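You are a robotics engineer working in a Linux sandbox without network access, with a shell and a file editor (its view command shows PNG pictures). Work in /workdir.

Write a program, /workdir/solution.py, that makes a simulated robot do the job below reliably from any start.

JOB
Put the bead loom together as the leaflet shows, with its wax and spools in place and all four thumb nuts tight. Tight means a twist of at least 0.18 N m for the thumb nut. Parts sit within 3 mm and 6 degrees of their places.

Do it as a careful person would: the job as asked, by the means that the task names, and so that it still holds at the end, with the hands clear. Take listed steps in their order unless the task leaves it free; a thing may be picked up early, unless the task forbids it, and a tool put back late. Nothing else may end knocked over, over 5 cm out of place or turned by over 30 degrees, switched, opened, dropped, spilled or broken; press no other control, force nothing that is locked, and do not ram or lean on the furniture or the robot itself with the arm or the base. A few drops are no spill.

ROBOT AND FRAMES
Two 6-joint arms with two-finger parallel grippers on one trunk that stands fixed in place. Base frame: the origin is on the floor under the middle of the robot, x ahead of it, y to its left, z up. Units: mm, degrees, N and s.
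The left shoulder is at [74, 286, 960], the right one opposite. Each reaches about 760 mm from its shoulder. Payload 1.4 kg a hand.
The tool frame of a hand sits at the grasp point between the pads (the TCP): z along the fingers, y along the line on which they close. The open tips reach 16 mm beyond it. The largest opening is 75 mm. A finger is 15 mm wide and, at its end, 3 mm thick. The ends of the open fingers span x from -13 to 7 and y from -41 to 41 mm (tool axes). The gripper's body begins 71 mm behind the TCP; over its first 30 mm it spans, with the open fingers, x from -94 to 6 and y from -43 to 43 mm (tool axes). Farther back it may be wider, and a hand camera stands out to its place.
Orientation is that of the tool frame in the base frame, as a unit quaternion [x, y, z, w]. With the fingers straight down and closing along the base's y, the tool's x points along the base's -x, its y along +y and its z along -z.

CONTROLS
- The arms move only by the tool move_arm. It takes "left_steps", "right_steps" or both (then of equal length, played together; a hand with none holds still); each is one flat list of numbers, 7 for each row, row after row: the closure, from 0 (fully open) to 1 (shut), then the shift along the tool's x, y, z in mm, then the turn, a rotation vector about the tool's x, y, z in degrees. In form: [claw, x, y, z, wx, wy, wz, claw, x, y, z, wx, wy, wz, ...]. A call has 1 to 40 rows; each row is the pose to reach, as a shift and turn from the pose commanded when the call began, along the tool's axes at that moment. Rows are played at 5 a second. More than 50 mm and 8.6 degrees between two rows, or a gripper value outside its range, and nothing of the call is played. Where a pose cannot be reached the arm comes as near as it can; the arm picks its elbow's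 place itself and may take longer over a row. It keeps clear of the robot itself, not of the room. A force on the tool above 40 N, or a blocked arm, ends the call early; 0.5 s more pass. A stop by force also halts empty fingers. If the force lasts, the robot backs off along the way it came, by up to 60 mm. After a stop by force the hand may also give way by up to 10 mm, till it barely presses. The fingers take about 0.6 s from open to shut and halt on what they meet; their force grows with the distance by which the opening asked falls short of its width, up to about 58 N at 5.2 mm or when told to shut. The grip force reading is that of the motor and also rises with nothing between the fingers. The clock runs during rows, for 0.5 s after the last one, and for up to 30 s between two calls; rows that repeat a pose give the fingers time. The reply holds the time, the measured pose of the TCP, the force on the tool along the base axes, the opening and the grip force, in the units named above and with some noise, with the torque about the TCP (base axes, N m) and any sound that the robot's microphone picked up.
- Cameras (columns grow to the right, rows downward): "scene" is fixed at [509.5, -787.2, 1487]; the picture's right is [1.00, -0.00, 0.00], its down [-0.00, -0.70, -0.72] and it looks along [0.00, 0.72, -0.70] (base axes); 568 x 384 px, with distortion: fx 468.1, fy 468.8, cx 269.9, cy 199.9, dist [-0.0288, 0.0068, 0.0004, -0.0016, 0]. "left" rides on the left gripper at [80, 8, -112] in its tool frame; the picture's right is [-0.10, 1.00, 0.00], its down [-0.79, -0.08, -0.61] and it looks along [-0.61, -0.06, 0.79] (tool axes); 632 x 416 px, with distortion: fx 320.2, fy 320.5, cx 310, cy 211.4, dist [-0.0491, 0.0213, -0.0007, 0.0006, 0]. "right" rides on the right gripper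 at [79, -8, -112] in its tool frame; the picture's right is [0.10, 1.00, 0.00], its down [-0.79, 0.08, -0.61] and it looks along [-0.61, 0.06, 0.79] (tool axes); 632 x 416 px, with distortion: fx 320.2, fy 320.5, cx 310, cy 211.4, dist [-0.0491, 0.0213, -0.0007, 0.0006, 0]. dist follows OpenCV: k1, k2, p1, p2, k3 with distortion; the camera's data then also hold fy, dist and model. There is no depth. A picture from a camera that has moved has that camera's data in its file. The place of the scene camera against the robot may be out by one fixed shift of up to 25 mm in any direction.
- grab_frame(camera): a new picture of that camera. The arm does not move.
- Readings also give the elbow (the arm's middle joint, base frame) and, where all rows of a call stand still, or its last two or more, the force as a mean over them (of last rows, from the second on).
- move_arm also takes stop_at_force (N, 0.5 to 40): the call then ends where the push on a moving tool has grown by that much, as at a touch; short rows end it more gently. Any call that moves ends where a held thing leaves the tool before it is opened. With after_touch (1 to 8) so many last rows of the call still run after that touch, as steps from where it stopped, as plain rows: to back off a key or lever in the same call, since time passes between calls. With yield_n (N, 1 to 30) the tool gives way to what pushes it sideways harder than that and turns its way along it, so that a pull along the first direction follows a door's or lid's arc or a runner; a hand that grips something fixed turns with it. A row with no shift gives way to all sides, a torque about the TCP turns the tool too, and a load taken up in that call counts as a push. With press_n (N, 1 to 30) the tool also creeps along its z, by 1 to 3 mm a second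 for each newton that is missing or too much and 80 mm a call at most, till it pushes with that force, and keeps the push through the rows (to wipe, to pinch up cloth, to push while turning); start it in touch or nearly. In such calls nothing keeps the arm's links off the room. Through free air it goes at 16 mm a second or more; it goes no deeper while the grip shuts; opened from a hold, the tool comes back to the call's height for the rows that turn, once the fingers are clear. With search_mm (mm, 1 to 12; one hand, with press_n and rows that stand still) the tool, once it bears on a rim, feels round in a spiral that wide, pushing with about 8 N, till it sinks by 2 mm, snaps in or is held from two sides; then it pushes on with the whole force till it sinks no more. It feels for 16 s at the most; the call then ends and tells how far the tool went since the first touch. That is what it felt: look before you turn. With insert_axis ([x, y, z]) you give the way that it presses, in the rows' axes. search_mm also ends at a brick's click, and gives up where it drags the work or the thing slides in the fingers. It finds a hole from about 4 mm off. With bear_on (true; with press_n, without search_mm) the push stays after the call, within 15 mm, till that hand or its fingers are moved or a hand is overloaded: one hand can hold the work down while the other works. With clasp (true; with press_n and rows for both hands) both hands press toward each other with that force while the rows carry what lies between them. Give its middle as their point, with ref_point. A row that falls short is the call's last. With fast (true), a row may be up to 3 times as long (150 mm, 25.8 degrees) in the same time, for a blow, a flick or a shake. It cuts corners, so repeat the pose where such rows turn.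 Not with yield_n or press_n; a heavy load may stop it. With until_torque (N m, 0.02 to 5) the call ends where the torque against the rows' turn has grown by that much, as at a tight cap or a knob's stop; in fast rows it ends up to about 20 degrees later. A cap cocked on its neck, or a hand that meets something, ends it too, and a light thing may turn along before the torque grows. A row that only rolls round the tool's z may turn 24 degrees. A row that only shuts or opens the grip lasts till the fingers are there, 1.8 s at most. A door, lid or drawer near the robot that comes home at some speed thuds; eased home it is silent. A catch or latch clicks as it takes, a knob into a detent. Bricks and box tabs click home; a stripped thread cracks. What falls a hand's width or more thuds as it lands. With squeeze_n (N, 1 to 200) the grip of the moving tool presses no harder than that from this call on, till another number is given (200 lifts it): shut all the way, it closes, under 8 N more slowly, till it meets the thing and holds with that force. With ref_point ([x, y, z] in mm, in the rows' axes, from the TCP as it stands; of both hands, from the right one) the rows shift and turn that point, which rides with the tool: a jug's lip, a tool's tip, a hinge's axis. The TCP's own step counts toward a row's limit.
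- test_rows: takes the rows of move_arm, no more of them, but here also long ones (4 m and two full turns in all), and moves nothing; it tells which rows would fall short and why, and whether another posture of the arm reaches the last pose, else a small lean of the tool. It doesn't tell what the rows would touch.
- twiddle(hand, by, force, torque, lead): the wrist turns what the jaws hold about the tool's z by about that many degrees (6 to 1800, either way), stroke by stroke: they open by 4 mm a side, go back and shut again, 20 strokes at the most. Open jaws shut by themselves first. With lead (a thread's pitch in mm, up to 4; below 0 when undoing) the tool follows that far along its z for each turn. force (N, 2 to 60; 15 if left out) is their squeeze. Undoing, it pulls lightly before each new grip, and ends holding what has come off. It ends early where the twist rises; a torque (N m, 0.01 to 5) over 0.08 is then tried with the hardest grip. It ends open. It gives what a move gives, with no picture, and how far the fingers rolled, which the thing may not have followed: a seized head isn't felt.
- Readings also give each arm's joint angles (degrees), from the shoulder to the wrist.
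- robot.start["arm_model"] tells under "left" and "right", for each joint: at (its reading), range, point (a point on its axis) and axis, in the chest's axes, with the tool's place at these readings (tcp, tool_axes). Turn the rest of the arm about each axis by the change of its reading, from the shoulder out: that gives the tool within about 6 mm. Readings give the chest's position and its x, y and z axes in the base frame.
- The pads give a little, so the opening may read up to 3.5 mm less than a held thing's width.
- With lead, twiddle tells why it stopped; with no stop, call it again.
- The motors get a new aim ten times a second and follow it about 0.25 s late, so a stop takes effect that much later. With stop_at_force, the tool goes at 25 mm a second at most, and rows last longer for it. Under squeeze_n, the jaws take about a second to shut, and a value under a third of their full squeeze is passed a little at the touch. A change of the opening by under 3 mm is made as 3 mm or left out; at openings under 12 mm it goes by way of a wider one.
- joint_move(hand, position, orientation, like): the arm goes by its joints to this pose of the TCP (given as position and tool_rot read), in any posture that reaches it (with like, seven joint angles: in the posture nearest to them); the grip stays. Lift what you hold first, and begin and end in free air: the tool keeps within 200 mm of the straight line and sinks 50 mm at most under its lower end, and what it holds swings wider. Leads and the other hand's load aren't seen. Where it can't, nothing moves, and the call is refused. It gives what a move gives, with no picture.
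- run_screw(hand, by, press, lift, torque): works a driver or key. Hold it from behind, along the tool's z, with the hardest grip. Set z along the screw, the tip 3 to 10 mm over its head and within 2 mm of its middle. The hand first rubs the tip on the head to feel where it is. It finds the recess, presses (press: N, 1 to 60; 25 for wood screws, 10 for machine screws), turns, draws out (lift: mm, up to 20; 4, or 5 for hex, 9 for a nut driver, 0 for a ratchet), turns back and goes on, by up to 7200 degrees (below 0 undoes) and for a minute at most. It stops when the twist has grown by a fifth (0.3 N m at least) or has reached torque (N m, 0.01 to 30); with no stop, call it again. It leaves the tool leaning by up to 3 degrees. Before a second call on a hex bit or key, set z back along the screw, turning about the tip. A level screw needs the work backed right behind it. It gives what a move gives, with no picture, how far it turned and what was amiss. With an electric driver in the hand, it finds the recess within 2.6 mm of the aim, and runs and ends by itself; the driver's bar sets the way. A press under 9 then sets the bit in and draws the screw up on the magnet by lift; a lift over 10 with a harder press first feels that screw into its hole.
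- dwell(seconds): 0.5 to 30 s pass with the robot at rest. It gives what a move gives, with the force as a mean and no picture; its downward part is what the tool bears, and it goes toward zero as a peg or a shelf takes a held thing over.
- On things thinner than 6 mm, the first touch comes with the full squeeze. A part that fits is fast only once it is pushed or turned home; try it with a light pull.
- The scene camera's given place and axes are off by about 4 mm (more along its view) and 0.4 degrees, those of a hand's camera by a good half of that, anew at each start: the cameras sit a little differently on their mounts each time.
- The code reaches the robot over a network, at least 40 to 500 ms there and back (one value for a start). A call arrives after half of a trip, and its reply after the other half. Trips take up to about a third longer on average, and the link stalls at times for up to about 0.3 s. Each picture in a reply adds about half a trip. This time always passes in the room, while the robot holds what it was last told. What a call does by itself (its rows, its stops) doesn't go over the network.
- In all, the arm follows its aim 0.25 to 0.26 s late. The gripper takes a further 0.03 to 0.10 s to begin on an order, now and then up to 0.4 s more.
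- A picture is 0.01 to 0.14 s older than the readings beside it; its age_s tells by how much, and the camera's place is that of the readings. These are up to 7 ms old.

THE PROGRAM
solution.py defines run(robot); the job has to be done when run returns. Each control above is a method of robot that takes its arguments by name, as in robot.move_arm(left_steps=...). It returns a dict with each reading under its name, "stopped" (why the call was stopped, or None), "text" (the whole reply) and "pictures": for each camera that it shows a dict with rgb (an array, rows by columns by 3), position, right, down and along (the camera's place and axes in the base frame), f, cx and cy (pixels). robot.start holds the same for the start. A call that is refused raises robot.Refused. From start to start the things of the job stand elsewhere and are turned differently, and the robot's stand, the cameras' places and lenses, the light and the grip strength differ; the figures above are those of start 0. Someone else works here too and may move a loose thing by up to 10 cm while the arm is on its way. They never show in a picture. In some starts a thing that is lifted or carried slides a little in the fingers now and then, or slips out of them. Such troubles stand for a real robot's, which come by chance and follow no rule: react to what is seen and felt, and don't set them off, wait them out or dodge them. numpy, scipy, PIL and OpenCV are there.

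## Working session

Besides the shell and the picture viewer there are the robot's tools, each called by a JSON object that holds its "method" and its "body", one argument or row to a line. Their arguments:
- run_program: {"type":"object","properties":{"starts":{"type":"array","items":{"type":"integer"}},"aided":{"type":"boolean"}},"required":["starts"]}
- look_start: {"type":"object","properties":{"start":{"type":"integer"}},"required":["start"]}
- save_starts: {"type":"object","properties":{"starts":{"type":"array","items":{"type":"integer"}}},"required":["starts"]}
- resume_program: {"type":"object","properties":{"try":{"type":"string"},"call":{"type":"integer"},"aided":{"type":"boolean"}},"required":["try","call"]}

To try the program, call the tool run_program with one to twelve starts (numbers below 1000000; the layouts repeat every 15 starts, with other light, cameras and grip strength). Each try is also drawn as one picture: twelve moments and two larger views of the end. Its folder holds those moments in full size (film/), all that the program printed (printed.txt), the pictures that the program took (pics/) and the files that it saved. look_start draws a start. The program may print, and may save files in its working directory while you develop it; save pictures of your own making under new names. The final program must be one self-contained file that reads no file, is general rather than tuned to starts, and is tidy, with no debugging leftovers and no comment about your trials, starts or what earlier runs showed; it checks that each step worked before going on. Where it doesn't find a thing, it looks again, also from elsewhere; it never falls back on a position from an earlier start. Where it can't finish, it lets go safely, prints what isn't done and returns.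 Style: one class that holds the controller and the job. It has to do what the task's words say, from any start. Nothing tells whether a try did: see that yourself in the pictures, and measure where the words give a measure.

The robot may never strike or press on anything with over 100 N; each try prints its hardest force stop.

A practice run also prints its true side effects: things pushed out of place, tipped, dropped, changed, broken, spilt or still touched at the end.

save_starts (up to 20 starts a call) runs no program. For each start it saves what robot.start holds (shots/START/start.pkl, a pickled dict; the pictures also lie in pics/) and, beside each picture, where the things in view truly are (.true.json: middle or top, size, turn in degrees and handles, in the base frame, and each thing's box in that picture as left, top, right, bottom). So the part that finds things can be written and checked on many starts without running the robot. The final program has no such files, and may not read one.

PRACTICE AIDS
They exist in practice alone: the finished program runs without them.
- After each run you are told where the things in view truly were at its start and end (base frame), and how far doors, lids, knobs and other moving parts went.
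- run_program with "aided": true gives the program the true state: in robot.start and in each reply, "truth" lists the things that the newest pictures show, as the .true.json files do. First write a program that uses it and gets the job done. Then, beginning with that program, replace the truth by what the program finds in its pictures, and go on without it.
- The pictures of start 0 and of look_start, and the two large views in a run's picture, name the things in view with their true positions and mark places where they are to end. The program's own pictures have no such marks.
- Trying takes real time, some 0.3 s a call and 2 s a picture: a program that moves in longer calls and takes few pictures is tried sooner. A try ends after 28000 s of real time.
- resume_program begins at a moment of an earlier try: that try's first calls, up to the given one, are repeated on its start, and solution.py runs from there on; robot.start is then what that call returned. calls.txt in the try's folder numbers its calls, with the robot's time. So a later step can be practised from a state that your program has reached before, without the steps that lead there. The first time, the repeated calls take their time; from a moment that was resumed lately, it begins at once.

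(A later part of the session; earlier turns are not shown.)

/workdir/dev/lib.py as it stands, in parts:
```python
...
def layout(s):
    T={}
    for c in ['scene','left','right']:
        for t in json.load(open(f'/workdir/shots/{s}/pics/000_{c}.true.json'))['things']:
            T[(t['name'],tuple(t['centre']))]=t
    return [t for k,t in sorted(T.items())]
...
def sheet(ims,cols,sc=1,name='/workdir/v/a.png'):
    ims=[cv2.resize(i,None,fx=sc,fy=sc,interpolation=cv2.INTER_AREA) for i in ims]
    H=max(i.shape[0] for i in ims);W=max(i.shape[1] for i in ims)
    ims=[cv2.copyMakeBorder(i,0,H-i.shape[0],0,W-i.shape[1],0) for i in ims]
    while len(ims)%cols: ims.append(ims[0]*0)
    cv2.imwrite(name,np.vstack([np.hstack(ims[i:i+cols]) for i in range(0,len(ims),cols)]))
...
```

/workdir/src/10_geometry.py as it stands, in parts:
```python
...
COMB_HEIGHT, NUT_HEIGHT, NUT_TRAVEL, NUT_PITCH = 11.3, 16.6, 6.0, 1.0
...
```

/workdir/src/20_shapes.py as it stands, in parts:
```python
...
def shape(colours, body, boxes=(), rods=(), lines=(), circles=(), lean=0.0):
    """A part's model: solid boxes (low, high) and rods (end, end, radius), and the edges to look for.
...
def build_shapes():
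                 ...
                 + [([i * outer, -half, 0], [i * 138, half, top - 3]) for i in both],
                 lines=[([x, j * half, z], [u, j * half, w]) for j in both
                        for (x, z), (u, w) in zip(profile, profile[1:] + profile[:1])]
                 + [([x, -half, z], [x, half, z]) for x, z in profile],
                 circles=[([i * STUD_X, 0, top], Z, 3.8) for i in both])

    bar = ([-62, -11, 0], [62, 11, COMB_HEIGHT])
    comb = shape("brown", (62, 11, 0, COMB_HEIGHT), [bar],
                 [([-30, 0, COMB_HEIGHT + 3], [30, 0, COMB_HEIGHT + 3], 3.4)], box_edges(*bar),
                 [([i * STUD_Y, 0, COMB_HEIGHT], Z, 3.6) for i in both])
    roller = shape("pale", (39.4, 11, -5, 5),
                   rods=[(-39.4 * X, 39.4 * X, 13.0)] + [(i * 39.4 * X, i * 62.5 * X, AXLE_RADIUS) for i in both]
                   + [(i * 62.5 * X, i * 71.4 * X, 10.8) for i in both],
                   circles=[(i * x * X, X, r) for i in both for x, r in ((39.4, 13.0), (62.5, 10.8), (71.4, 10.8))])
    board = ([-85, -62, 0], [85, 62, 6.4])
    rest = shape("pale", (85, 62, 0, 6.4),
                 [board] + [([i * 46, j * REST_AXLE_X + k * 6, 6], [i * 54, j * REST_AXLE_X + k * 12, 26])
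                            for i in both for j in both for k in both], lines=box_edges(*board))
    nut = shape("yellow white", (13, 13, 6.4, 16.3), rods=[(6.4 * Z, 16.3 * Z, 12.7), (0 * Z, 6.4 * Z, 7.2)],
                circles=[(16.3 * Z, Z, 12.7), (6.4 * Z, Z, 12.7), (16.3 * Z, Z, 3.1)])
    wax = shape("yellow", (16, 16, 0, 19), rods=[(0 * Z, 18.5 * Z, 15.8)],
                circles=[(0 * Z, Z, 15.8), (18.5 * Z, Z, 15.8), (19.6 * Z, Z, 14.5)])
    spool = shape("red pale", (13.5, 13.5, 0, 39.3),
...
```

```bash
cd /workdir && cat dev/trace.py dev/wrap.py dev/show.py dev/lib.py dev/h2.py dev/build.sh dev/full.py dev/noturn.py dev/d1.py; ls runs shots
```

```text
import functools, os
SHOW=dict(take=0,bring=0,release=0,lower=1,tighten=0,recover=0,set_aside=0,search=None,survey=0,glance=None)
def _sup(b): return ' '.join(f'{p.kind[:3]}{p.fit.support*100:.0f}{"" if p.seen else "!"}' for p in b.world.parts if p.fit and p.known)
def _truth(b,part):
    P=where(b.world,part)[:3,3]; T=b.robot.things(part.kind)
    return min(T,key=lambda t:np.linalg.norm(np.array(t[0][:2])-P[:2])) if T else None
def _n(b): return len(b.robot.log)-1+getattr(b,'n0',0)
def _rel(b,m):
    T=inverse(where(b.world,m.parent)@m.place)@where(b.world,m.part); k=m.part.kind
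    return f'{T[:3,3].round(1)} a{departure(k,T)[2]:.1f}'
class Traced(LoomBuilder):
    skip_turning=False; stop_after=None
    def say(s,*a): print(f'[{_n(s)} {s.robot.clock:.0f}s]',*a,flush=True)
    def checkpoint(s,name):
        pickle.dump({k:v for k,v in vars(s).items() if k not in('robot','reply')}|{'n0':_n(s)},open(f'ck_{_n(s)}.pkl','wb')); s.say('CHECKPOINT',name)
    def survey(s):
        if hasattr(s,'n0'): return
        super().survey(); s.say('SURVEY',[(p.kind,*where(s.world,p)[:2,3].round().astype(int).tolist()) for p in s.world.parts if p.known],'unknown',[p.kind for p in s.world.parts if not p.known])
    def advance(s,kind):
        if s.stop_after and STEPS.index(kind)>STEPS.index(s.stop_after): return False
        if free_seats(s.world,kind) or kind=='nut': s.checkpoint(kind)
        return super().advance(kind)
    def look(s,camera,kinds=(),picture=None):
        v=super().look(camera,kinds,picture)
        if not hasattr(s.robot,'beliefs'): s.robot.beliefs={}
        s.robot.beliefs[len(s.robot.log)-1]=(camera,camera_pose(s.world,camera),[(p.kind,where(s.world,p),p.seen,p.fit.support if p.fit else None) for p in s.world.parts if p.known])
        return v
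    def take(s,m):
        y=m.take[:3,1]
        s.say(f'TAKE {m.part.kind} {m.hand} cost {m.cost:.1f} lean {tilt(m.grip):.0f} grip {m.grip[:3,3].round()} askew {"" if m.part.model.round else np.degrees(np.arcsin(y[[0,2]])).round()} at {where(s.world,m.part)[:3,3].round()} -> {"seat" if m.parent else "SPOT"} {m.place[:2,3].round()} true',_truth(s,m.part))
        super().take(m); s.say('  taken, width',s.world.opening[m.hand],_truth(s,m.part))
    def reach(s,hand,goal):
        super().reach(hand,goal)
        if not getattr(s,'turning',0): s.say('  reached',_sup(s),'err',(where(s.world,hand)[:3,3]-goal[:3,3]).round(1))
    def watch_load(s,m):
        super().watch_load(m); p=m.part
        s.say('    load',f'{p.fit.support:.2f}/{p.fit.count}' if p.fit else None,'' if p.seen else 'UNSEEN','in hand',untwist(m.grip@p.base@twist(s.world.mean[p.slot])).round(1) if hasattr(m,'grip') else '','rel',_rel(s,m),'bed',f'{s.world.bed.fit.support:.2f}' if s.world.bed.fit else None,_truth(s,p))
    def slide(s,hand,goal,step=12.0,shake=0.0):
        super().slide(hand,goal,step,shake)
        m=getattr(s,'lowering',None)
        if m: s.say('      down shake',shake,_rel(s,m),'F',s.reply[hand+'_contact_force'],_truth(s,m.part))
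    def lower(s,m,e):
        s.lowering=m
        try: r=super().lower(m,e)
        finally: s.lowering=None
        if not r: s.say('  LOWER FAILED')
        return r
    def release(s,m):
        try: super().release(m)
        finally: s.say('  released',_sup(s),_truth(s,m.part),'bed',s.robot.things('bed'))
    def tighten(s,nut):
        if s.skip_turning: nut.tight=True; return
        s.say('TIGHTEN',_truth(s,nut)); s.turning=nut
        try: super().tighten(nut)
        finally: s.turning=0; s.say('  tightened',nut.tight,_truth(s,nut),'bed',s.robot.things('bed'))
    def play(s,hand,aims,openings=None,**o):
        r=super().play(hand,aims,openings,**o)
        if 'until_torque' in o and getattr(s,'turning',0): s.say(f'    stroke {hand} rows {len(aims)} free {r} T',s.reply[hand+'_wrist_torque'],'F',s.reply[hand+'_contact_force'],'w',s.world.opening[hand],'z %.1f'%where(s.world,s.turning)[2,3],_truth(s,s.turning),s.robot.things('bed'))
        return r
def start_traced(robot,checkpoint=None,**flags):
    if checkpoint:
        b=Traced.__new__(Traced); vars(b).update(pickle.load(open(checkpoint,'rb'))); b.robot=robot; b.reply=robot.start; print('RESUMED',b.n0)
        for p in b.world.parts: p.model=SHAPES[p.kind]
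    else: b=Traced(robot)
    vars(b).update(flags); return b


import pickle, time, traceback
np.set_printoptions(linewidth=200, suppress=True, precision=2)
KIND={'loom bed':'bed','thread wax':'wax','warp spool':'spool','loom side':'side','warp roller':'roller','comb bar':'comb','thumb nut':'nut','roller rest':'rest','leaflet':'leaflet'}
class Spy:
    def __init__(s, robot):
        s.robot=robot; s.start=robot.start; s.Refused=robot.Refused; s.log=[('start',{},robot.start)]; s.truth=robot.start.get('truth'); s.clock=0
    def __getattr__(s, name):
        f=getattr(s.robot,name)
        def call(**k):
            r=f(**k); s.log.append((name,k,r)); s.truth=r.get('truth') or s.truth; s.clock=r.get('clock',s.clock)
            n=note(r)
            if name!='grab_frame' and (n or r.get('stopped')): print(f'      [{len(s.log)-1}] {name}',r.get('stopped'),n)
            return r
        return call
    def things(s,kind): return [(t['centre'],t['yaw'],t['tilt']) for t in s.truth or [] if KIND.get(t['name'])==kind]
def note(r):
    return [l for l in r['text'].split('\n') if l.strip() and not l.startswith(('left_','right_','chest','clock')) and 'joints allow' not in l]
def run(robot):
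    spy=Spy(robot); spy.beliefs={}; T0=time.time()
    try: main(spy)
    except Exception: traceback.print_exc(file=__import__('sys').stdout)
    finally:
        for name,k,r in spy.log[1:]:
            for p in (r.get('pictures') or {}).values(): p['rgb']=cv2.imencode('.png',np.asarray(p['rgb']))[1]
        pickle.dump((spy.log,vars(spy).get('beliefs')),open('log.pkl','wb'))
        print('real time %.0f cpu %.0f'%(time.time()-T0,time.process_time()))
"""show.py run call[,call..] [scale] [crop x0,y0,x1,y1] : pictures with the beliefs after each look"""
from lib import *
import os
def load_run(run):
    d=[x for x in sorted(glob.glob('/workdir/runs/*')) if os.path.basename(x).startswith(run)][0]
    log,bel=pickle.load(open(d+'/log.pkl','rb'))
    first=open(d+'/printed.txt').read()
    import re
    m=re.search(r'RESUMED (\d+)',first); n0=int(m.group(1)) if m else 0
    return d,log,bel,n0
def picture(log,i,cam=None):
    name,k,r=log[i]; p=dict(r['pictures'][cam or k['camera']])
    if np.asarray(p['rgb']).ndim<3: p['rgb']=cv2.imdecode(p['rgb'],1)
    return p
def drawn(log,bel,i,k=2,draw=True):
    cam,C,parts=bel[i]; view=read_picture(picture(log,i,cam))
    im=cv2.resize(view.rgb[:,:,::-1],None,fx=k,fy=k,interpolation=cv2.INTER_CUBIC); back=inverse(C); S=[(SHAPES[p[0]],back@p[1]) for p in parts]
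    for kind,P,seen,sup in parts if draw else []:
        _,px,_=visible_edges(view,SHAPES[kind],back@P,S,5.0)
        for u in px: cv2.circle(im,tuple(np.round(((u+.5)*k-.5)*16).astype(int)),18,(0,255,0) if seen else (255,0,255),-1,cv2.LINE_AA,4)
        if len(px): cv2.putText(im,kind+(' %.2f'%sup if sup else ''),tuple(np.maximum(px.min(0)*k,12).astype(int)),0,.5,(0,0,0),1,cv2.LINE_AA)
    return im
if __name__=='__main__':
    d,log,bel,n0=load_run(sys.argv[1]); ims=[]
    k=float(sys.argv[3]) if len(sys.argv)>3 else 1.4
    for c in sys.argv[2].split(','):
        raw=c.endswith('r'); c=int(c.rstrip('r')); i=min(bel,key=lambda j:abs(j-(c-n0)+.1)); im=drawn(log,bel,i,k,not raw)
        if len(sys.argv)>4: x0,y0,x1,y1=[int(k*int(v)) for v in sys.argv[4].split(',')]; im=im[y0:y1,x0:x1].copy()
        cv2.putText(im,str(i+n0),(5,im.shape[0]-8),0,.7,(0,255,255),2); ims.append(im)
    sheet(ims,2 if len(ims)<=4 else 3)
import glob,pickle,json,sys,time
exec(compile(''.join(open(f).read() for f in sorted(glob.glob('/workdir/src/*.py'))),'/workdir/solution.py','exec'))
np.set_printoptions(linewidth=200,suppress=True,precision=2)
KIND={'loom bed':'bed','thread wax':'wax','warp spool':'spool','loom side':'side','warp roller':'roller','comb bar':'comb','thumb nut':'nut','roller rest':'rest','leaflet':'leaflet'}
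def true_pose(t):
    k=KIND[t['name']]; x,y,z=t['centre']
    return standing(x,y,t['yaw']+(90 if k in('comb','roller','rest') else 0), z-0.4 if k=='roller' else TABLE)
def layout(s):
    T={}
    for c in ['scene','left','right']:
        for t in json.load(open(f'/workdir/shots/{s}/pics/000_{c}.true.json'))['things']:
            T[(t['name'],tuple(t['centre']))]=t
    return [t for k,t in sorted(T.items())]
def start_of(s): return pickle.load(open(f'/workdir/shots/{s}/start.pkl','rb'))
def overlay(world,view,k=2):
    im=cv2.resize(view.rgb[:,:,::-1],None,fx=k,fy=k,interpolation=cv2.INTER_CUBIC)
    back=inverse(camera_pose(world,view.camera)); S=[(p.model,back@where(world,p)) for p in world.parts if p.known]
    for p in world.parts:
        if not p.known: continue
        _,px,_=visible_edges(view,p.model,back@where(world,p),S)
        for u in px: cv2.circle(im,tuple(np.round(((u+.5)*k-.5)*16).astype(int)),14,(0,255,0) if p.seen else (255,0,255),-1,cv2.LINE_AA,4)
        if len(px): cv2.putText(im,p.kind+(' %.2f'%p.fit.support if p.fit else ''),tuple((px.min(0)*k).astype(int)),0,.45,(0,0,0),1,cv2.LINE_AA)
    return im
def sheet(ims,cols,sc=1,name='/workdir/v/a.png'):
    ims=[cv2.resize(i,None,fx=sc,fy=sc,interpolation=cv2.INTER_AREA) for i in ims]
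    H=max(i.shape[0] for i in ims);W=max(i.shape[1] for i in ims)
    ims=[cv2.copyMakeBorder(i,0,H-i.shape[0],0,W-i.shape[1],0) for i in ims]
    while len(ims)%cols: ims.append(ims[0]*0)
    cv2.imwrite(name,np.vstack([np.hstack(ims[i:i+cols]) for i in range(0,len(ims),cols)]))
def compare(world,truth):
    """errors of known parts against the truth, after aligning on all matched parts"""
    T=[(KIND[t['name']],true_pose(t),t) for t in truth if t['name'] in KIND]; pairs=[]; extra=[]
    for p in world.parts:
        if not p.known: continue
        P=where(world,p)
        if p.kind=='leaflet': continue
        c=[(np.linalg.norm(B[:2,3]-P[:2,3]),i) for i,(k,B,t) in enumerate(T) if k==p.kind]
        if c and min(c)[0]<45: pairs.append((p,P,T[min(c)[1]][1],min(c)[1]))
        else: extra.append((p.kind,P[:2,3].round()))
    a=np.array([complex(*P[:2,3]) for _,P,_,_ in pairs]); b=np.array([complex(*B[:2,3]) for _,_,B,_ in pairs])
    if len(a)>1:
        r=np.sum((b-b.mean())*np.conj(a-a.mean())); r/=abs(r); e=np.abs((a-a.mean())*r+b.mean()-b)
    else: e=np.zeros(len(a))
    miss=[k for i,(k,B,t) in enumerate(T) if i not in [q[3] for q in pairs] and k!='leaflet']
    return ' '.join(f'{p.kind}:{x:.1f}' for (p,*_),x in zip(pairs,e))+f' | missing {miss} extra {extra}'
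# robustness of in-hand matching: perturb the prior, see whether it comes back
from show import *
d,log,bel,n0=load_run(sys.argv[1]); kind=sys.argv[2]; ref=int(sys.argv[3])-n0; ims=[]
def held_pose(i):
    cam,C,parts=bel[i]; return min([inverse(C)@p[1] for p in parts if p[0]==kind],key=lambda P:np.linalg.norm(P[:3,3]))
P0=held_pose(ref); rng=np.random.default_rng(1)
w=new_world(log[0][2]) if 'arm_model' in log[0][2] else None
for c in sys.argv[4].split(','):
    i=min(bel,key=lambda j:abs(j-(int(c)-n0)+.1)); cam=bel[i][0]; view=read_picture(picture(log,i,cam))
    op=[log[j][2][cam+'_grip_width'] for j in range(i) if cam+'_grip_width' in log[j][2]][-1]
    view.blocked|=cv2.dilate(silhouette(view,[carry(inverse(w.mounts[cam]),h) for h in hand_hulls(op)]),np.ones((5,5),np.uint8))>0
    base=match(view,SHAPES[kind],P0,np.diag(np.array([1,.5,1,1.5,1,1])**2),[],'edges'); print(c,'base %.2f/%d'%(base.support,base.count),untwist(inverse(P0)@base.pose))
    for sp in ([1.5,.3,1.5,.5,2,.5],[4,.3,4,.5,6,.5]):
        sp=np.array(sp); res=[]; t0=time.time()
        for k in range(12):
            Q=base.pose@twist(sp*rng.standard_normal(6)); f=match(view,SHAPES[kind],Q,np.diag(sp**2),[],'edges')
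            e=untwist(inverse(base.pose)@f.pose); res.append('%.1f/%.1f:%.2f'%(np.linalg.norm(e[:3]),np.linalg.norm(e[3:5]),f.support))
        print('   ',' '.join(res),'t %.2f'%((time.time()-t0)/12))
    im=cv2.resize(view.rgb[:,:,::-1],None,fx=1.4,fy=1.4); px=visible_edges(view,SHAPES[kind],base.pose,[(SHAPES[kind],base.pose)])[1]
    for u in px: cv2.circle(im,tuple(np.round(((u+.5)*1.4-.5)*16).astype(int)),14,(0,255,0),-1,cv2.LINE_AA,4)
    ims.append(im)
sheet(ims,2)
#!/bin/bash
# build.sh probe.py : sources + spy + probe -> solution.py
cd /workdir; cat src/*.py dev/wrap.py "$@" > solution.py; python3 -m py_compile solution.py && echo built
def main(robot): start_traced(robot).build()
def main(robot): start_traced(robot,skip_turning=True).build()
from lib import *
import lib
ims=[]
if len(sys.argv)>2: lib.TRACE=lambda v,k,pl,f,c: print('   ',v.camera,k,pl[:2,3].round(),round(heading(pl)),'sup %.2f'%f.support,{a:round(float(b),2) for a,b in vars(c).items()})
for s in eval(sys.argv[1]):
    st=start_of(s); w=new_world(st); t0=time.time()
    for c in ['scene','left','right']:
        v=prepare(w,st['pictures'][c],c)
        if c!='scene': ok=fit_fingers(w,v,c)
        follow_parts(w,v); discover(w,v,['bed','leaflet','rest','side','comb']+([] if c=='scene' else ['nut','wax','spool']))
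        ims.append(overlay(w,v))
    print(s,'%.1fs'%(time.time()-t0),'leaf',w.parts[1].known,compare(w,layout(s)))
sheet(ims[:12],3,.5)
runs:
002_start1
003_start6
004_start13
005_start13
006_start13
007_start13
008_start13
009_start13
010_start13
011_start13
012_start5

shots:
0
1
10
11
12
13
14
2
3
4
5
6
7
8
9
```

```bash
cd /workdir && cat dev/h3.py; cat shots/5/pics/000_scene.true.json | python3 -c "
import json,sys
d=json.load(sys.stdin)
for t in d['things']: print(t)
"
```

```text
from lib import *
log=pickle.load(open('/workdir/runs/009_start13/log.pkl','rb'))
ims=[]
for name in sys.argv[1:]:
    w,aims,op,n=pickle.load(open(f'/workdir/runs/009_start13/ck_{name}.pkl','rb'))
    w.bare=np.zeros(GROUND.shape[:2],bool); w.bed,w.leaflet,w.rest=w.parts[:3]
    for p in w.parts: p.model=SHAPES[p.kind]
    i=n-101; pic=log[i][2]['pictures']['right']
    v=prepare(w,pic,'right'); follow_parts(w,v); print([(p.kind,round(p.fit.support,2)) for p in w.parts if p.fit])
    ims.append(overlay(w,v,2.8)[:900]); 
sheet(ims,1)
{'name': 'loom bed', 'centre': [470.0, -133.0, 784.0], 'size': [300.0, 140.0, 88.0], 'yaw': -102.0, 'tilt': 0, 'foot_top_z': [740.0, 828.0], 'box': [197, 114, 292, 198]}
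{'name': 'thread wax', 'centre': [609.0, -461.0, 750.0], 'size': [32.0, 32.0, 20.0], 'yaw': -80.0, 'tilt': 0, 'foot_top_z': [740.0, 760.0], 'box': [351, 193, 363, 205]}
{'name': 'warp spool', 'centre': [348.0, -485.0, 760.0], 'size': [27.0, 27.0, 40.0], 'yaw': 162.0, 'tilt': 0, 'foot_top_z': [740.0, 780.0], 'box': [302, 264, 313, 276]}
{'name': 'loom side', 'centre': [617.0, -28.0, 763.0], 'size': [276.0, 18.0, 46.0], 'yaw': -87.0, 'tilt': 0, 'foot_top_z': [740.0, 786.0], 'box': [213, 78, 287, 138]}
{'name': 'warp roller', 'centre': [469.0, 175.0, 763.0], 'size': [26.0, 144.0, 26.0], 'yaw': -87.0, 'tilt': 8, 'foot_top_z': [748.0, 778.0], 'box': [168, 83, 188, 98]}
{'name': 'comb bar', 'centre': [401.0, -360.0, 749.0], 'size': [22.0, 124.0, 18.0], 'yaw': 109.0, 'tilt': 0, 'foot_top_z': [740.0, 758.0], 'box': [278, 211, 297, 251]}
{'name': 'warp spool', 'centre': [534.0, -549.0, 760.0], 'size': [27.0, 27.0, 40.0], 'yaw': 95.0, 'tilt': 0, 'foot_top_z': [740.0, 780.0], 'box': [360, 231, 372, 243]}
{'name': 'loom side', 'centre': [655.0, -377.0, 763.0], 'size': [276.0, 18.0, 46.0], 'yaw': 16.0, 'tilt': 0, 'foot_top_z': [740.0, 786.0], 'box': [324, 127, 366, 212]}
{'name': 'warp roller', 'centre': [472.0, 115.0, 763.0], 'size': [26.0, 144.0, 26.0], 'yaw': -87.0, 'tilt': 8, 'foot_top_z': [748.0, 778.0], 'box': [188, 94, 202, 113]}
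{'name': 'comb bar', 'centre': [425.0, -574.0, 749.0], 'size': [22.0, 124.0, 18.0], 'yaw': -85.0, 'tilt': 0, 'foot_top_z': [740.0, 758.0], 'box': [332, 251, 363, 292]}
{'name': 'thumb nut', 'centre': [299.0, -40.0, 748.0], 'size': [27.0, 27.0, 17.0], 'yaw': 18.0, 'tilt': 0, 'foot_top_z': [740.0, 757.0], 'box': [177, 179, 187, 189]}
{'name': 'thumb nut', 'centre': [308.0, -311.0, 748.0], 'size': [27.0, 27.0, 17.0], 'yaw': -92.0, 'tilt': 0, 'foot_top_z': [740.0, 757.0]}
{'name': 'thumb nut', 'centre': [328.0, -423.0, 748.0], 'size': [27.0, 27.0, 17.0], 'yaw': 82.0, 'tilt': 0, 'foot_top_z': [740.0, 757.0], 'box': [281, 256, 290, 267]}
{'name': 'thumb nut', 'centre': [316.0, -134.0, 748.0], 'size': [27.0, 27.0, 17.0], 'yaw': 73.0, 'tilt': 0, 'foot_top_z': [740.0, 757.0], 'box': [204, 196, 213, 205]}
{'name': 'roller rest', 'centre': [470.0, 146.0, 753.0], 'size': [124.0, 170.0, 26.0], 'yaw': -87.0, 'tilt': 0, 'foot_top_z': [740.0, 766.0], 'box': [165, 79, 211, 130]}
```

View /workdir/v/a.png

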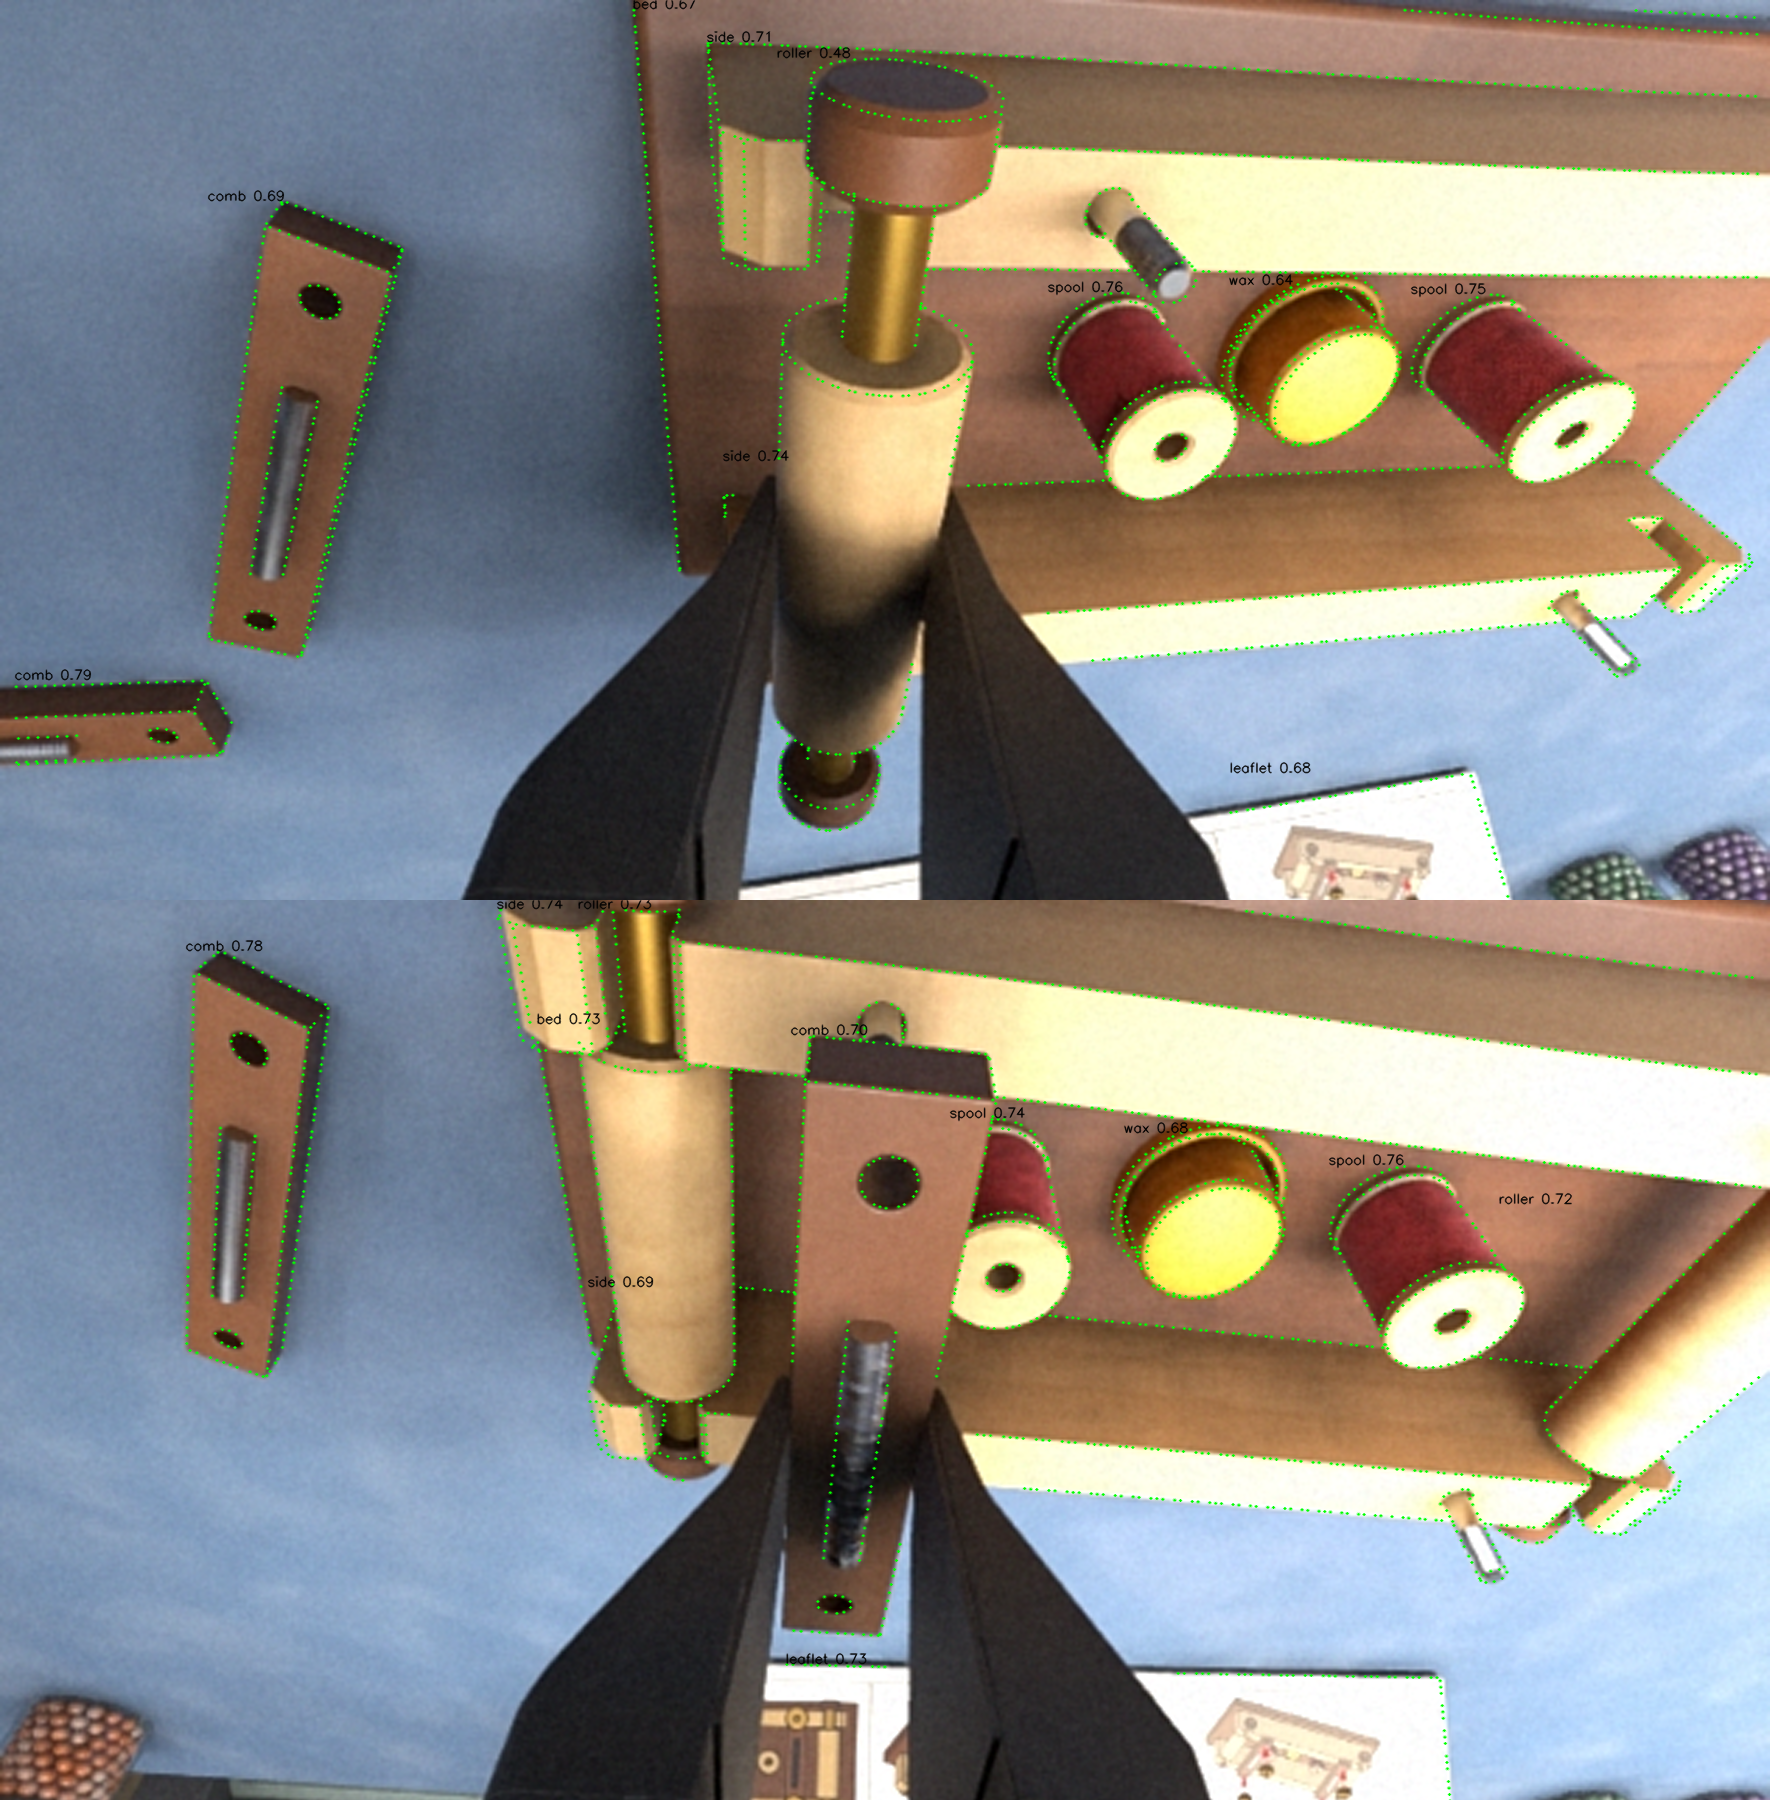

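```bash
cd /workdir && python3 - <<'E'
s=open('src/20_shapes.py').read()
old=s[s.index('    roller = shape("pale", (39.4'):s.index('    board = ([-85')]
new='''    turned = ((-39.0, 39.0, 13.0), (39.0, 40.0, 12.0), (40.0, 62.0, 4.5), (62.0, 72.0, 9.3), (63.7, 70.3, 11.0))
    turned += tuple((-b, -a, radius) for a, b, radius in turned[1:])
    roller = shape("pale", (39.4, 11, -5, 5), rods=[(a * X, b * X, radius) for a, b, radius in turned],
                   circles=[(i * x * X, X, r) for i in both for x, r in ((39, 13), (40, 12), (63.7, 11), (70.3, 11), (72, 9.3))])
'''
s=s.replace(old,new).replace("[30, 0, COMB_HEIGHT + 3], 3.4)","[30, 0, COMB_HEIGHT + 3], 3.0)")
open('src/20_shapes.py','w').write(s)
E
ls runs/009_start13/*.pkl; cd dev; python3 h3.py roller_over comb_over 2>&1 | tail -3
```

```text
runs/009_start13/P.pkl
runs/009_start13/ck_comb3.pkl
runs/009_start13/ck_comb4.pkl
runs/009_start13/ck_nut.pkl
runs/009_start13/ck_nuts.pkl
runs/009_start13/ck_roller1.pkl
runs/009_start13/ck_roller2.pkl
runs/009_start13/ck_side0.pkl
runs/009_start13/log.pkl
    w,aims,op,n=pickle.load(open(f'/workdir/runs/009_start13/ck_{name}.pkl','rb'))
                            ~~~~^^^^^^^^^^^^^^^^^^^^^^^^^^^^^^^^^^^^^^^^^^^^^^^^^
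FileNotFoundError: [Errno 2] No such file or directory: '/workdir/runs/009_start13/ck_roller_over.pkl'
```

```bash
cd /workdir/dev; python3 h3.py roller1 roller2 2>&1 | tail -3
```

```text
[('bed', np.float64(0.67)), ('leaflet', np.float64(0.68)), ('side', np.float64(0.71)), ('side', np.float64(0.73)), ('comb', np.float64(0.76)), ('comb', np.float64(0.67)), ('roller', np.float64(0.52)), ('spool', np.float64(0.76)), ('spool', np.float64(0.76)), ('wax', np.float64(0.64))]
[('bed', np.float64(0.63)), ('leaflet', np.float64(0.63)), ('rest', np.float64(0.81)), ('side', np.float64(0.7)), ('side', np.float64(0.8)), ('roller', np.float64(0.55)), ('spool', np.float64(0.73)), ('spool', np.float64(0.64)), ('wax', np.float64(0.72))]
```

View /workdir/v/a.png

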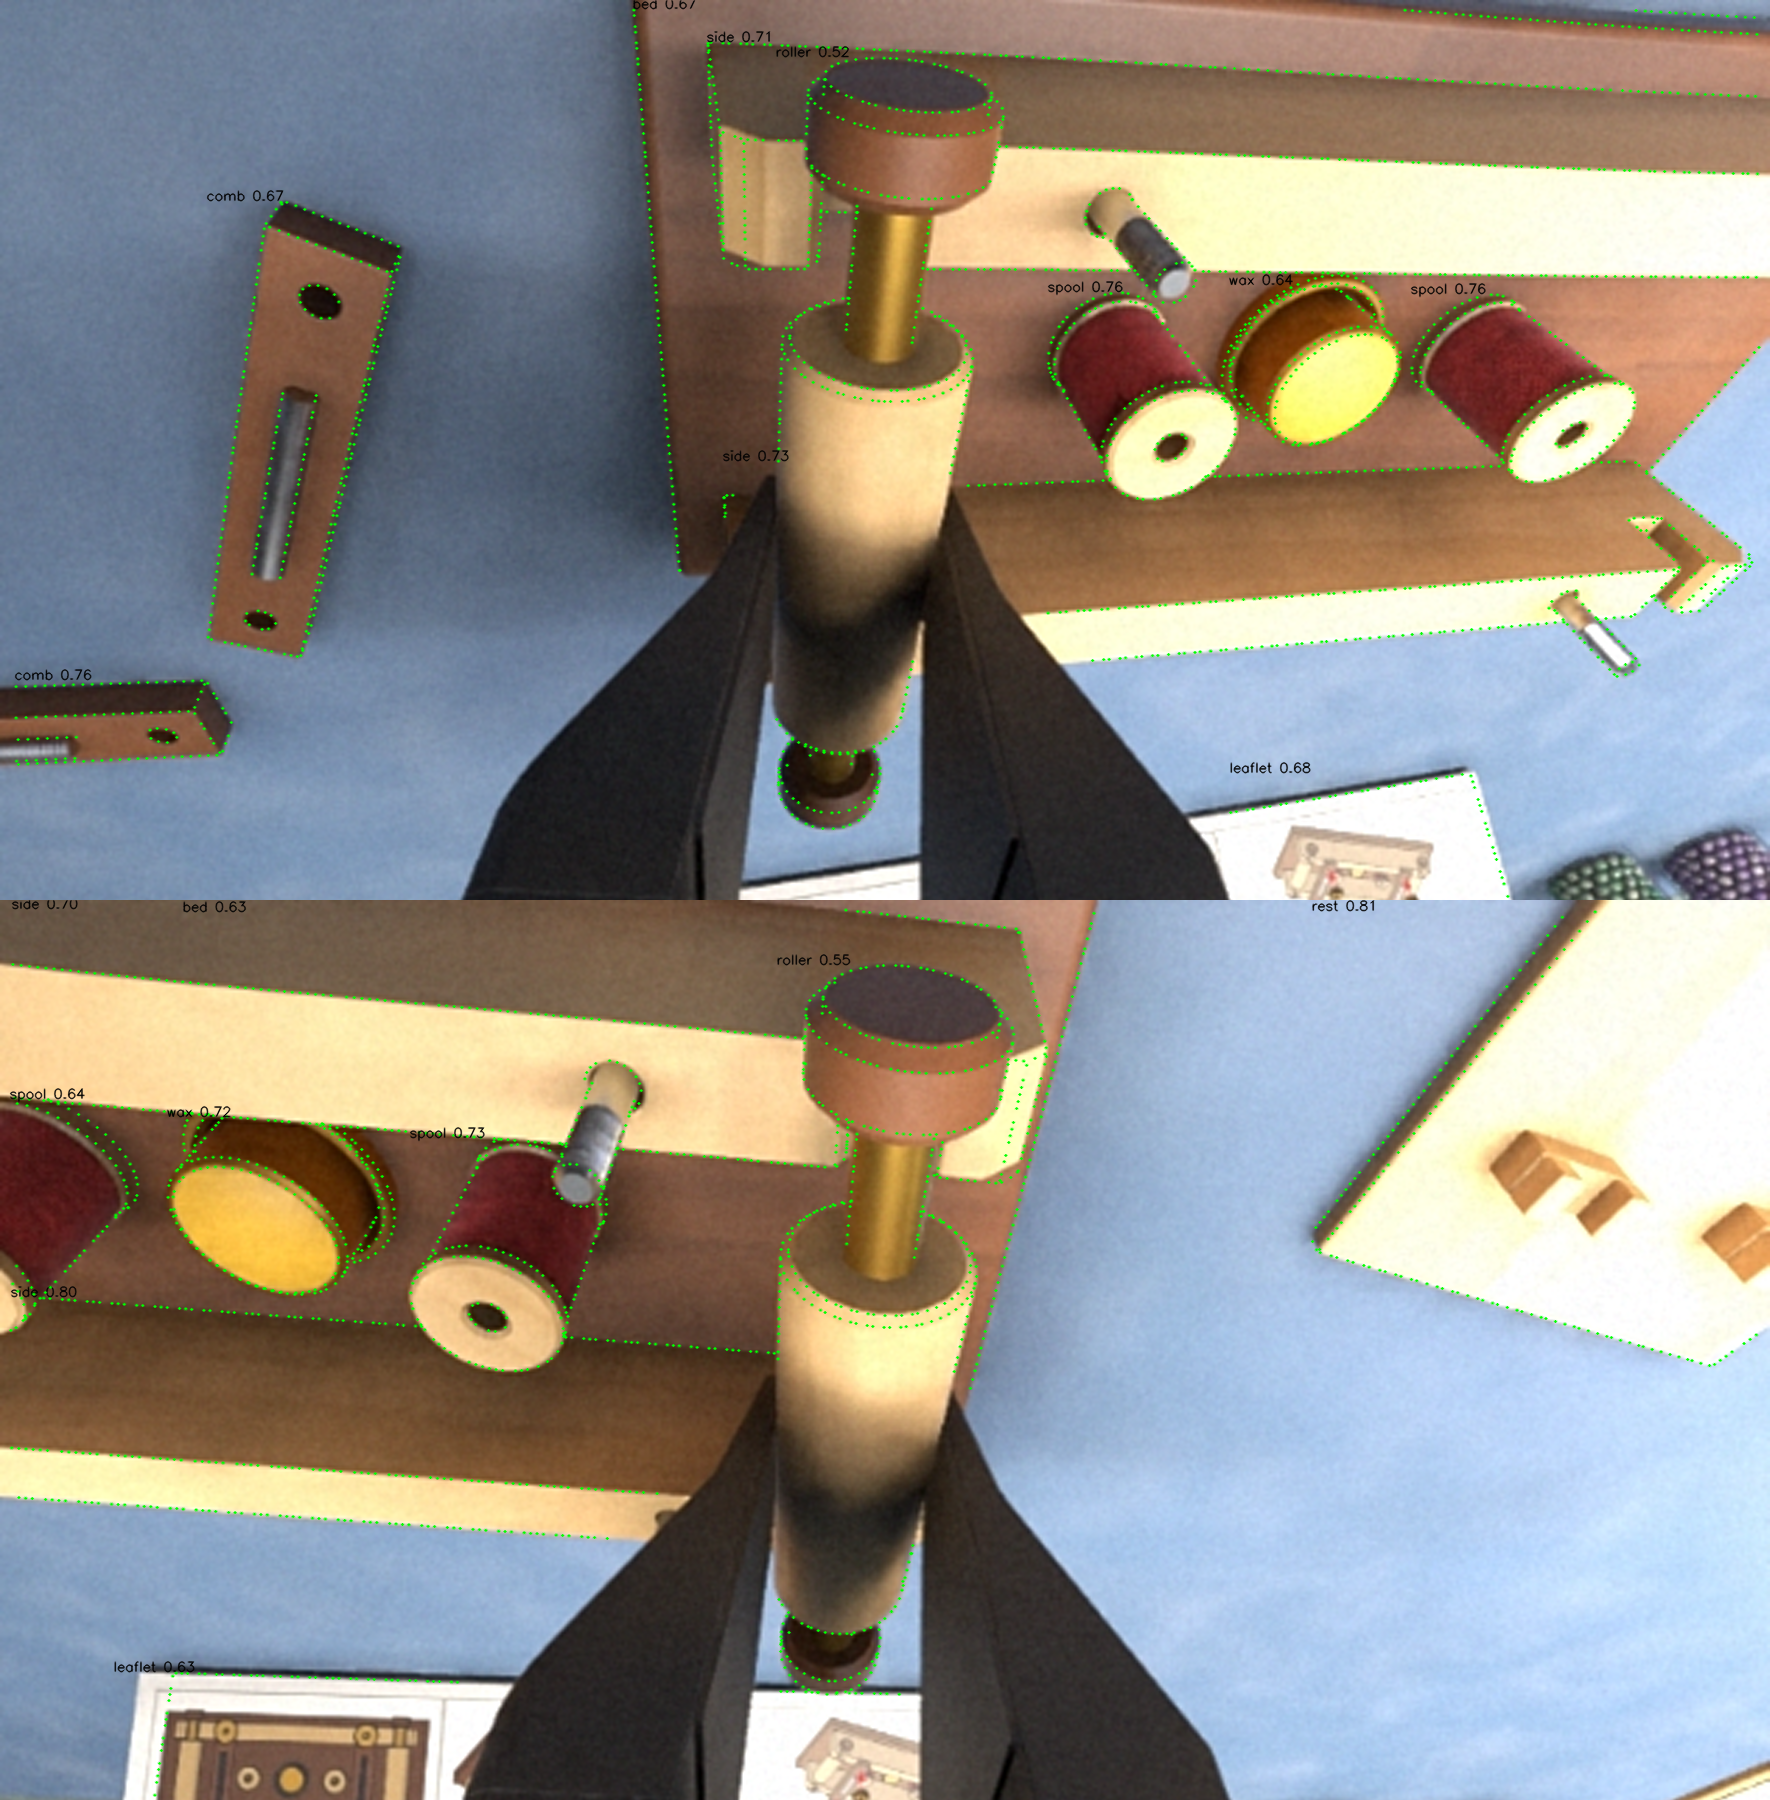

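```bash
cd /workdir && sed -i 's/(40.0, 62.0, 4.5)/(40.0, 62.0, 4.3)/' src/20_shapes.py && cd dev && python3 d1.py "range(15)"; python3 - <<'E'
from lib import *
import json
ims=[]
for s in range(15):
    ims.append(cv2.imread(f'/workdir/shots/{s}/pics/000_scene.png'))
    print(s,[(t['centre'],t['yaw']) for t in layout(s) if t['name']=='leaflet'])
sheet(ims,4,.85)
E
```

```text
0 3.2s leaf True bed:1.7 side:1.1 side:2.9 comb:0.8 comb:0.7 spool:1.0 spool:0.9 wax:3.7 nut:1.2 nut:0.8 nut:1.0 | missing ['rest', 'nut', 'roller', 'roller'] extra []
1 4.4s leaf True bed:1.1 rest:1.1 side:0.4 comb:1.4 spool:0.3 spool:1.9 wax:0.9 nut:0.9 nut:0.4 nut:1.7 nut:1.4 | missing ['comb', 'side', 'roller', 'roller'] extra []
2 3.2s leaf True bed:1.4 rest:1.6 side:0.4 side:1.3 comb:0.2 comb:1.1 | missing ['wax', 'nut', 'nut', 'nut', 'nut', 'roller', 'roller', 'spool', 'spool'] extra []
3 3.5s leaf True bed:0.9 rest:1.2 side:0.4 comb:0.7 comb:1.2 spool:0.2 wax:1.1 nut:0.6 nut:0.4 nut:0.8 nut:0.5 | missing ['side', 'roller', 'roller', 'spool'] extra []
4 3.8s leaf True bed:0.9 rest:1.6 side:1.2 side:0.8 comb:0.3 comb:1.4 spool:0.2 spool:0.6 wax:0.4 nut:0.5 nut:0.5 nut:1.1 | missing ['nut', 'roller', 'roller'] extra []
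5 4.1s leaf False bed:0.8 side:1.2 side:1.8 comb:1.7 comb:0.9 spool:1.5 nut:2.2 nut:1.5 nut:0.7 nut:1.5 | missing ['rest', 'wax', 'roller', 'roller', 'spool'] extra []
6 4.6s leaf True bed:2.3 rest:2.1 side:10.3 comb:1.2 comb:1.0 spool:0.9 spool:0.9 wax:1.4 nut:1.9 nut:0.5 nut:0.6 nut:1.8 | missing ['side', 'roller', 'roller'] extra []
7 3.5s leaf True bed:1.3 rest:2.0 side:1.7 side:1.1 comb:1.0 comb:0.7 spool:0.3 spool:1.5 wax:0.5 nut:1.2 nut:0.9 nut:0.5 | missing ['nut', 'roller', 'roller'] extra []
8 4.2s leaf False bed:0.7 rest:1.8 side:2.0 side:1.9 spool:2.4 wax:1.2 nut:0.9 nut:0.5 nut:1.0 | missing ['comb', 'comb', 'nut', 'roller', 'roller', 'spool'] extra []
9 3.5s leaf True bed:1.5 rest:0.5 side:1.0 side:1.1 comb:2.0 spool:1.6 wax:1.3 nut:0.8 nut:0.8 nut:0.9 nut:1.1 | missing ['comb', 'roller', 'roller', 'spool'] extra []
10 4.4s leaf True bed:1.4 rest:1.2 side:0.8 comb:1.0 comb:0.8 spool:0.5 wax:0.4 nut:0.2 nut:0.9 nut:0.9 | missing ['side', 'nut', 'roller', 'roller', 'spool'] extra []
11 4.6s leaf False bed:1.6 side:0.8 comb:1.2 comb:1.2 spool:1.1 wax:1.9 nut:1.1 nut:1.0 nut:0.4 nut:0.0 | missing ['side', 'rest', 'roller', 'roller', 'spool'] extra []
12 4.8s leaf True bed:1.1 rest:1.3 side:0.6 comb:0.7 comb:1.7 spool:0.5 spool:0.7 wax:1.0 nut:1.0 nut:1.2 nut:1.1 nut:1.0 | missing ['side', 'roller', 'roller'] extra []
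13 4.3s leaf True bed:1.2 comb:2.3 comb:0.6 spool:2.4 nut:2.2 nut:1.2 nut:1.4 | missing ['side', 'side', 'rest', 'wax', 'nut', 'roller', 'roller', 'spool'] extra []
14 4.6s leaf False bed:2.4 side:5.4 comb:3.4 comb:0.6 spool:2.0 spool:3.3 wax:2.2 nut:3.4 nut:1.1 nut:1.4 | missing ['side', 'rest', 'nut', 'roller', 'roller'] extra []
0 []
1 []
2 []
3 [([677.0, 254.0, 873.0], -54.0)]
4 []
5 []
6 []
7 []
8 []
9 []
10 []
11 []
12 []
13 []
14 []
```

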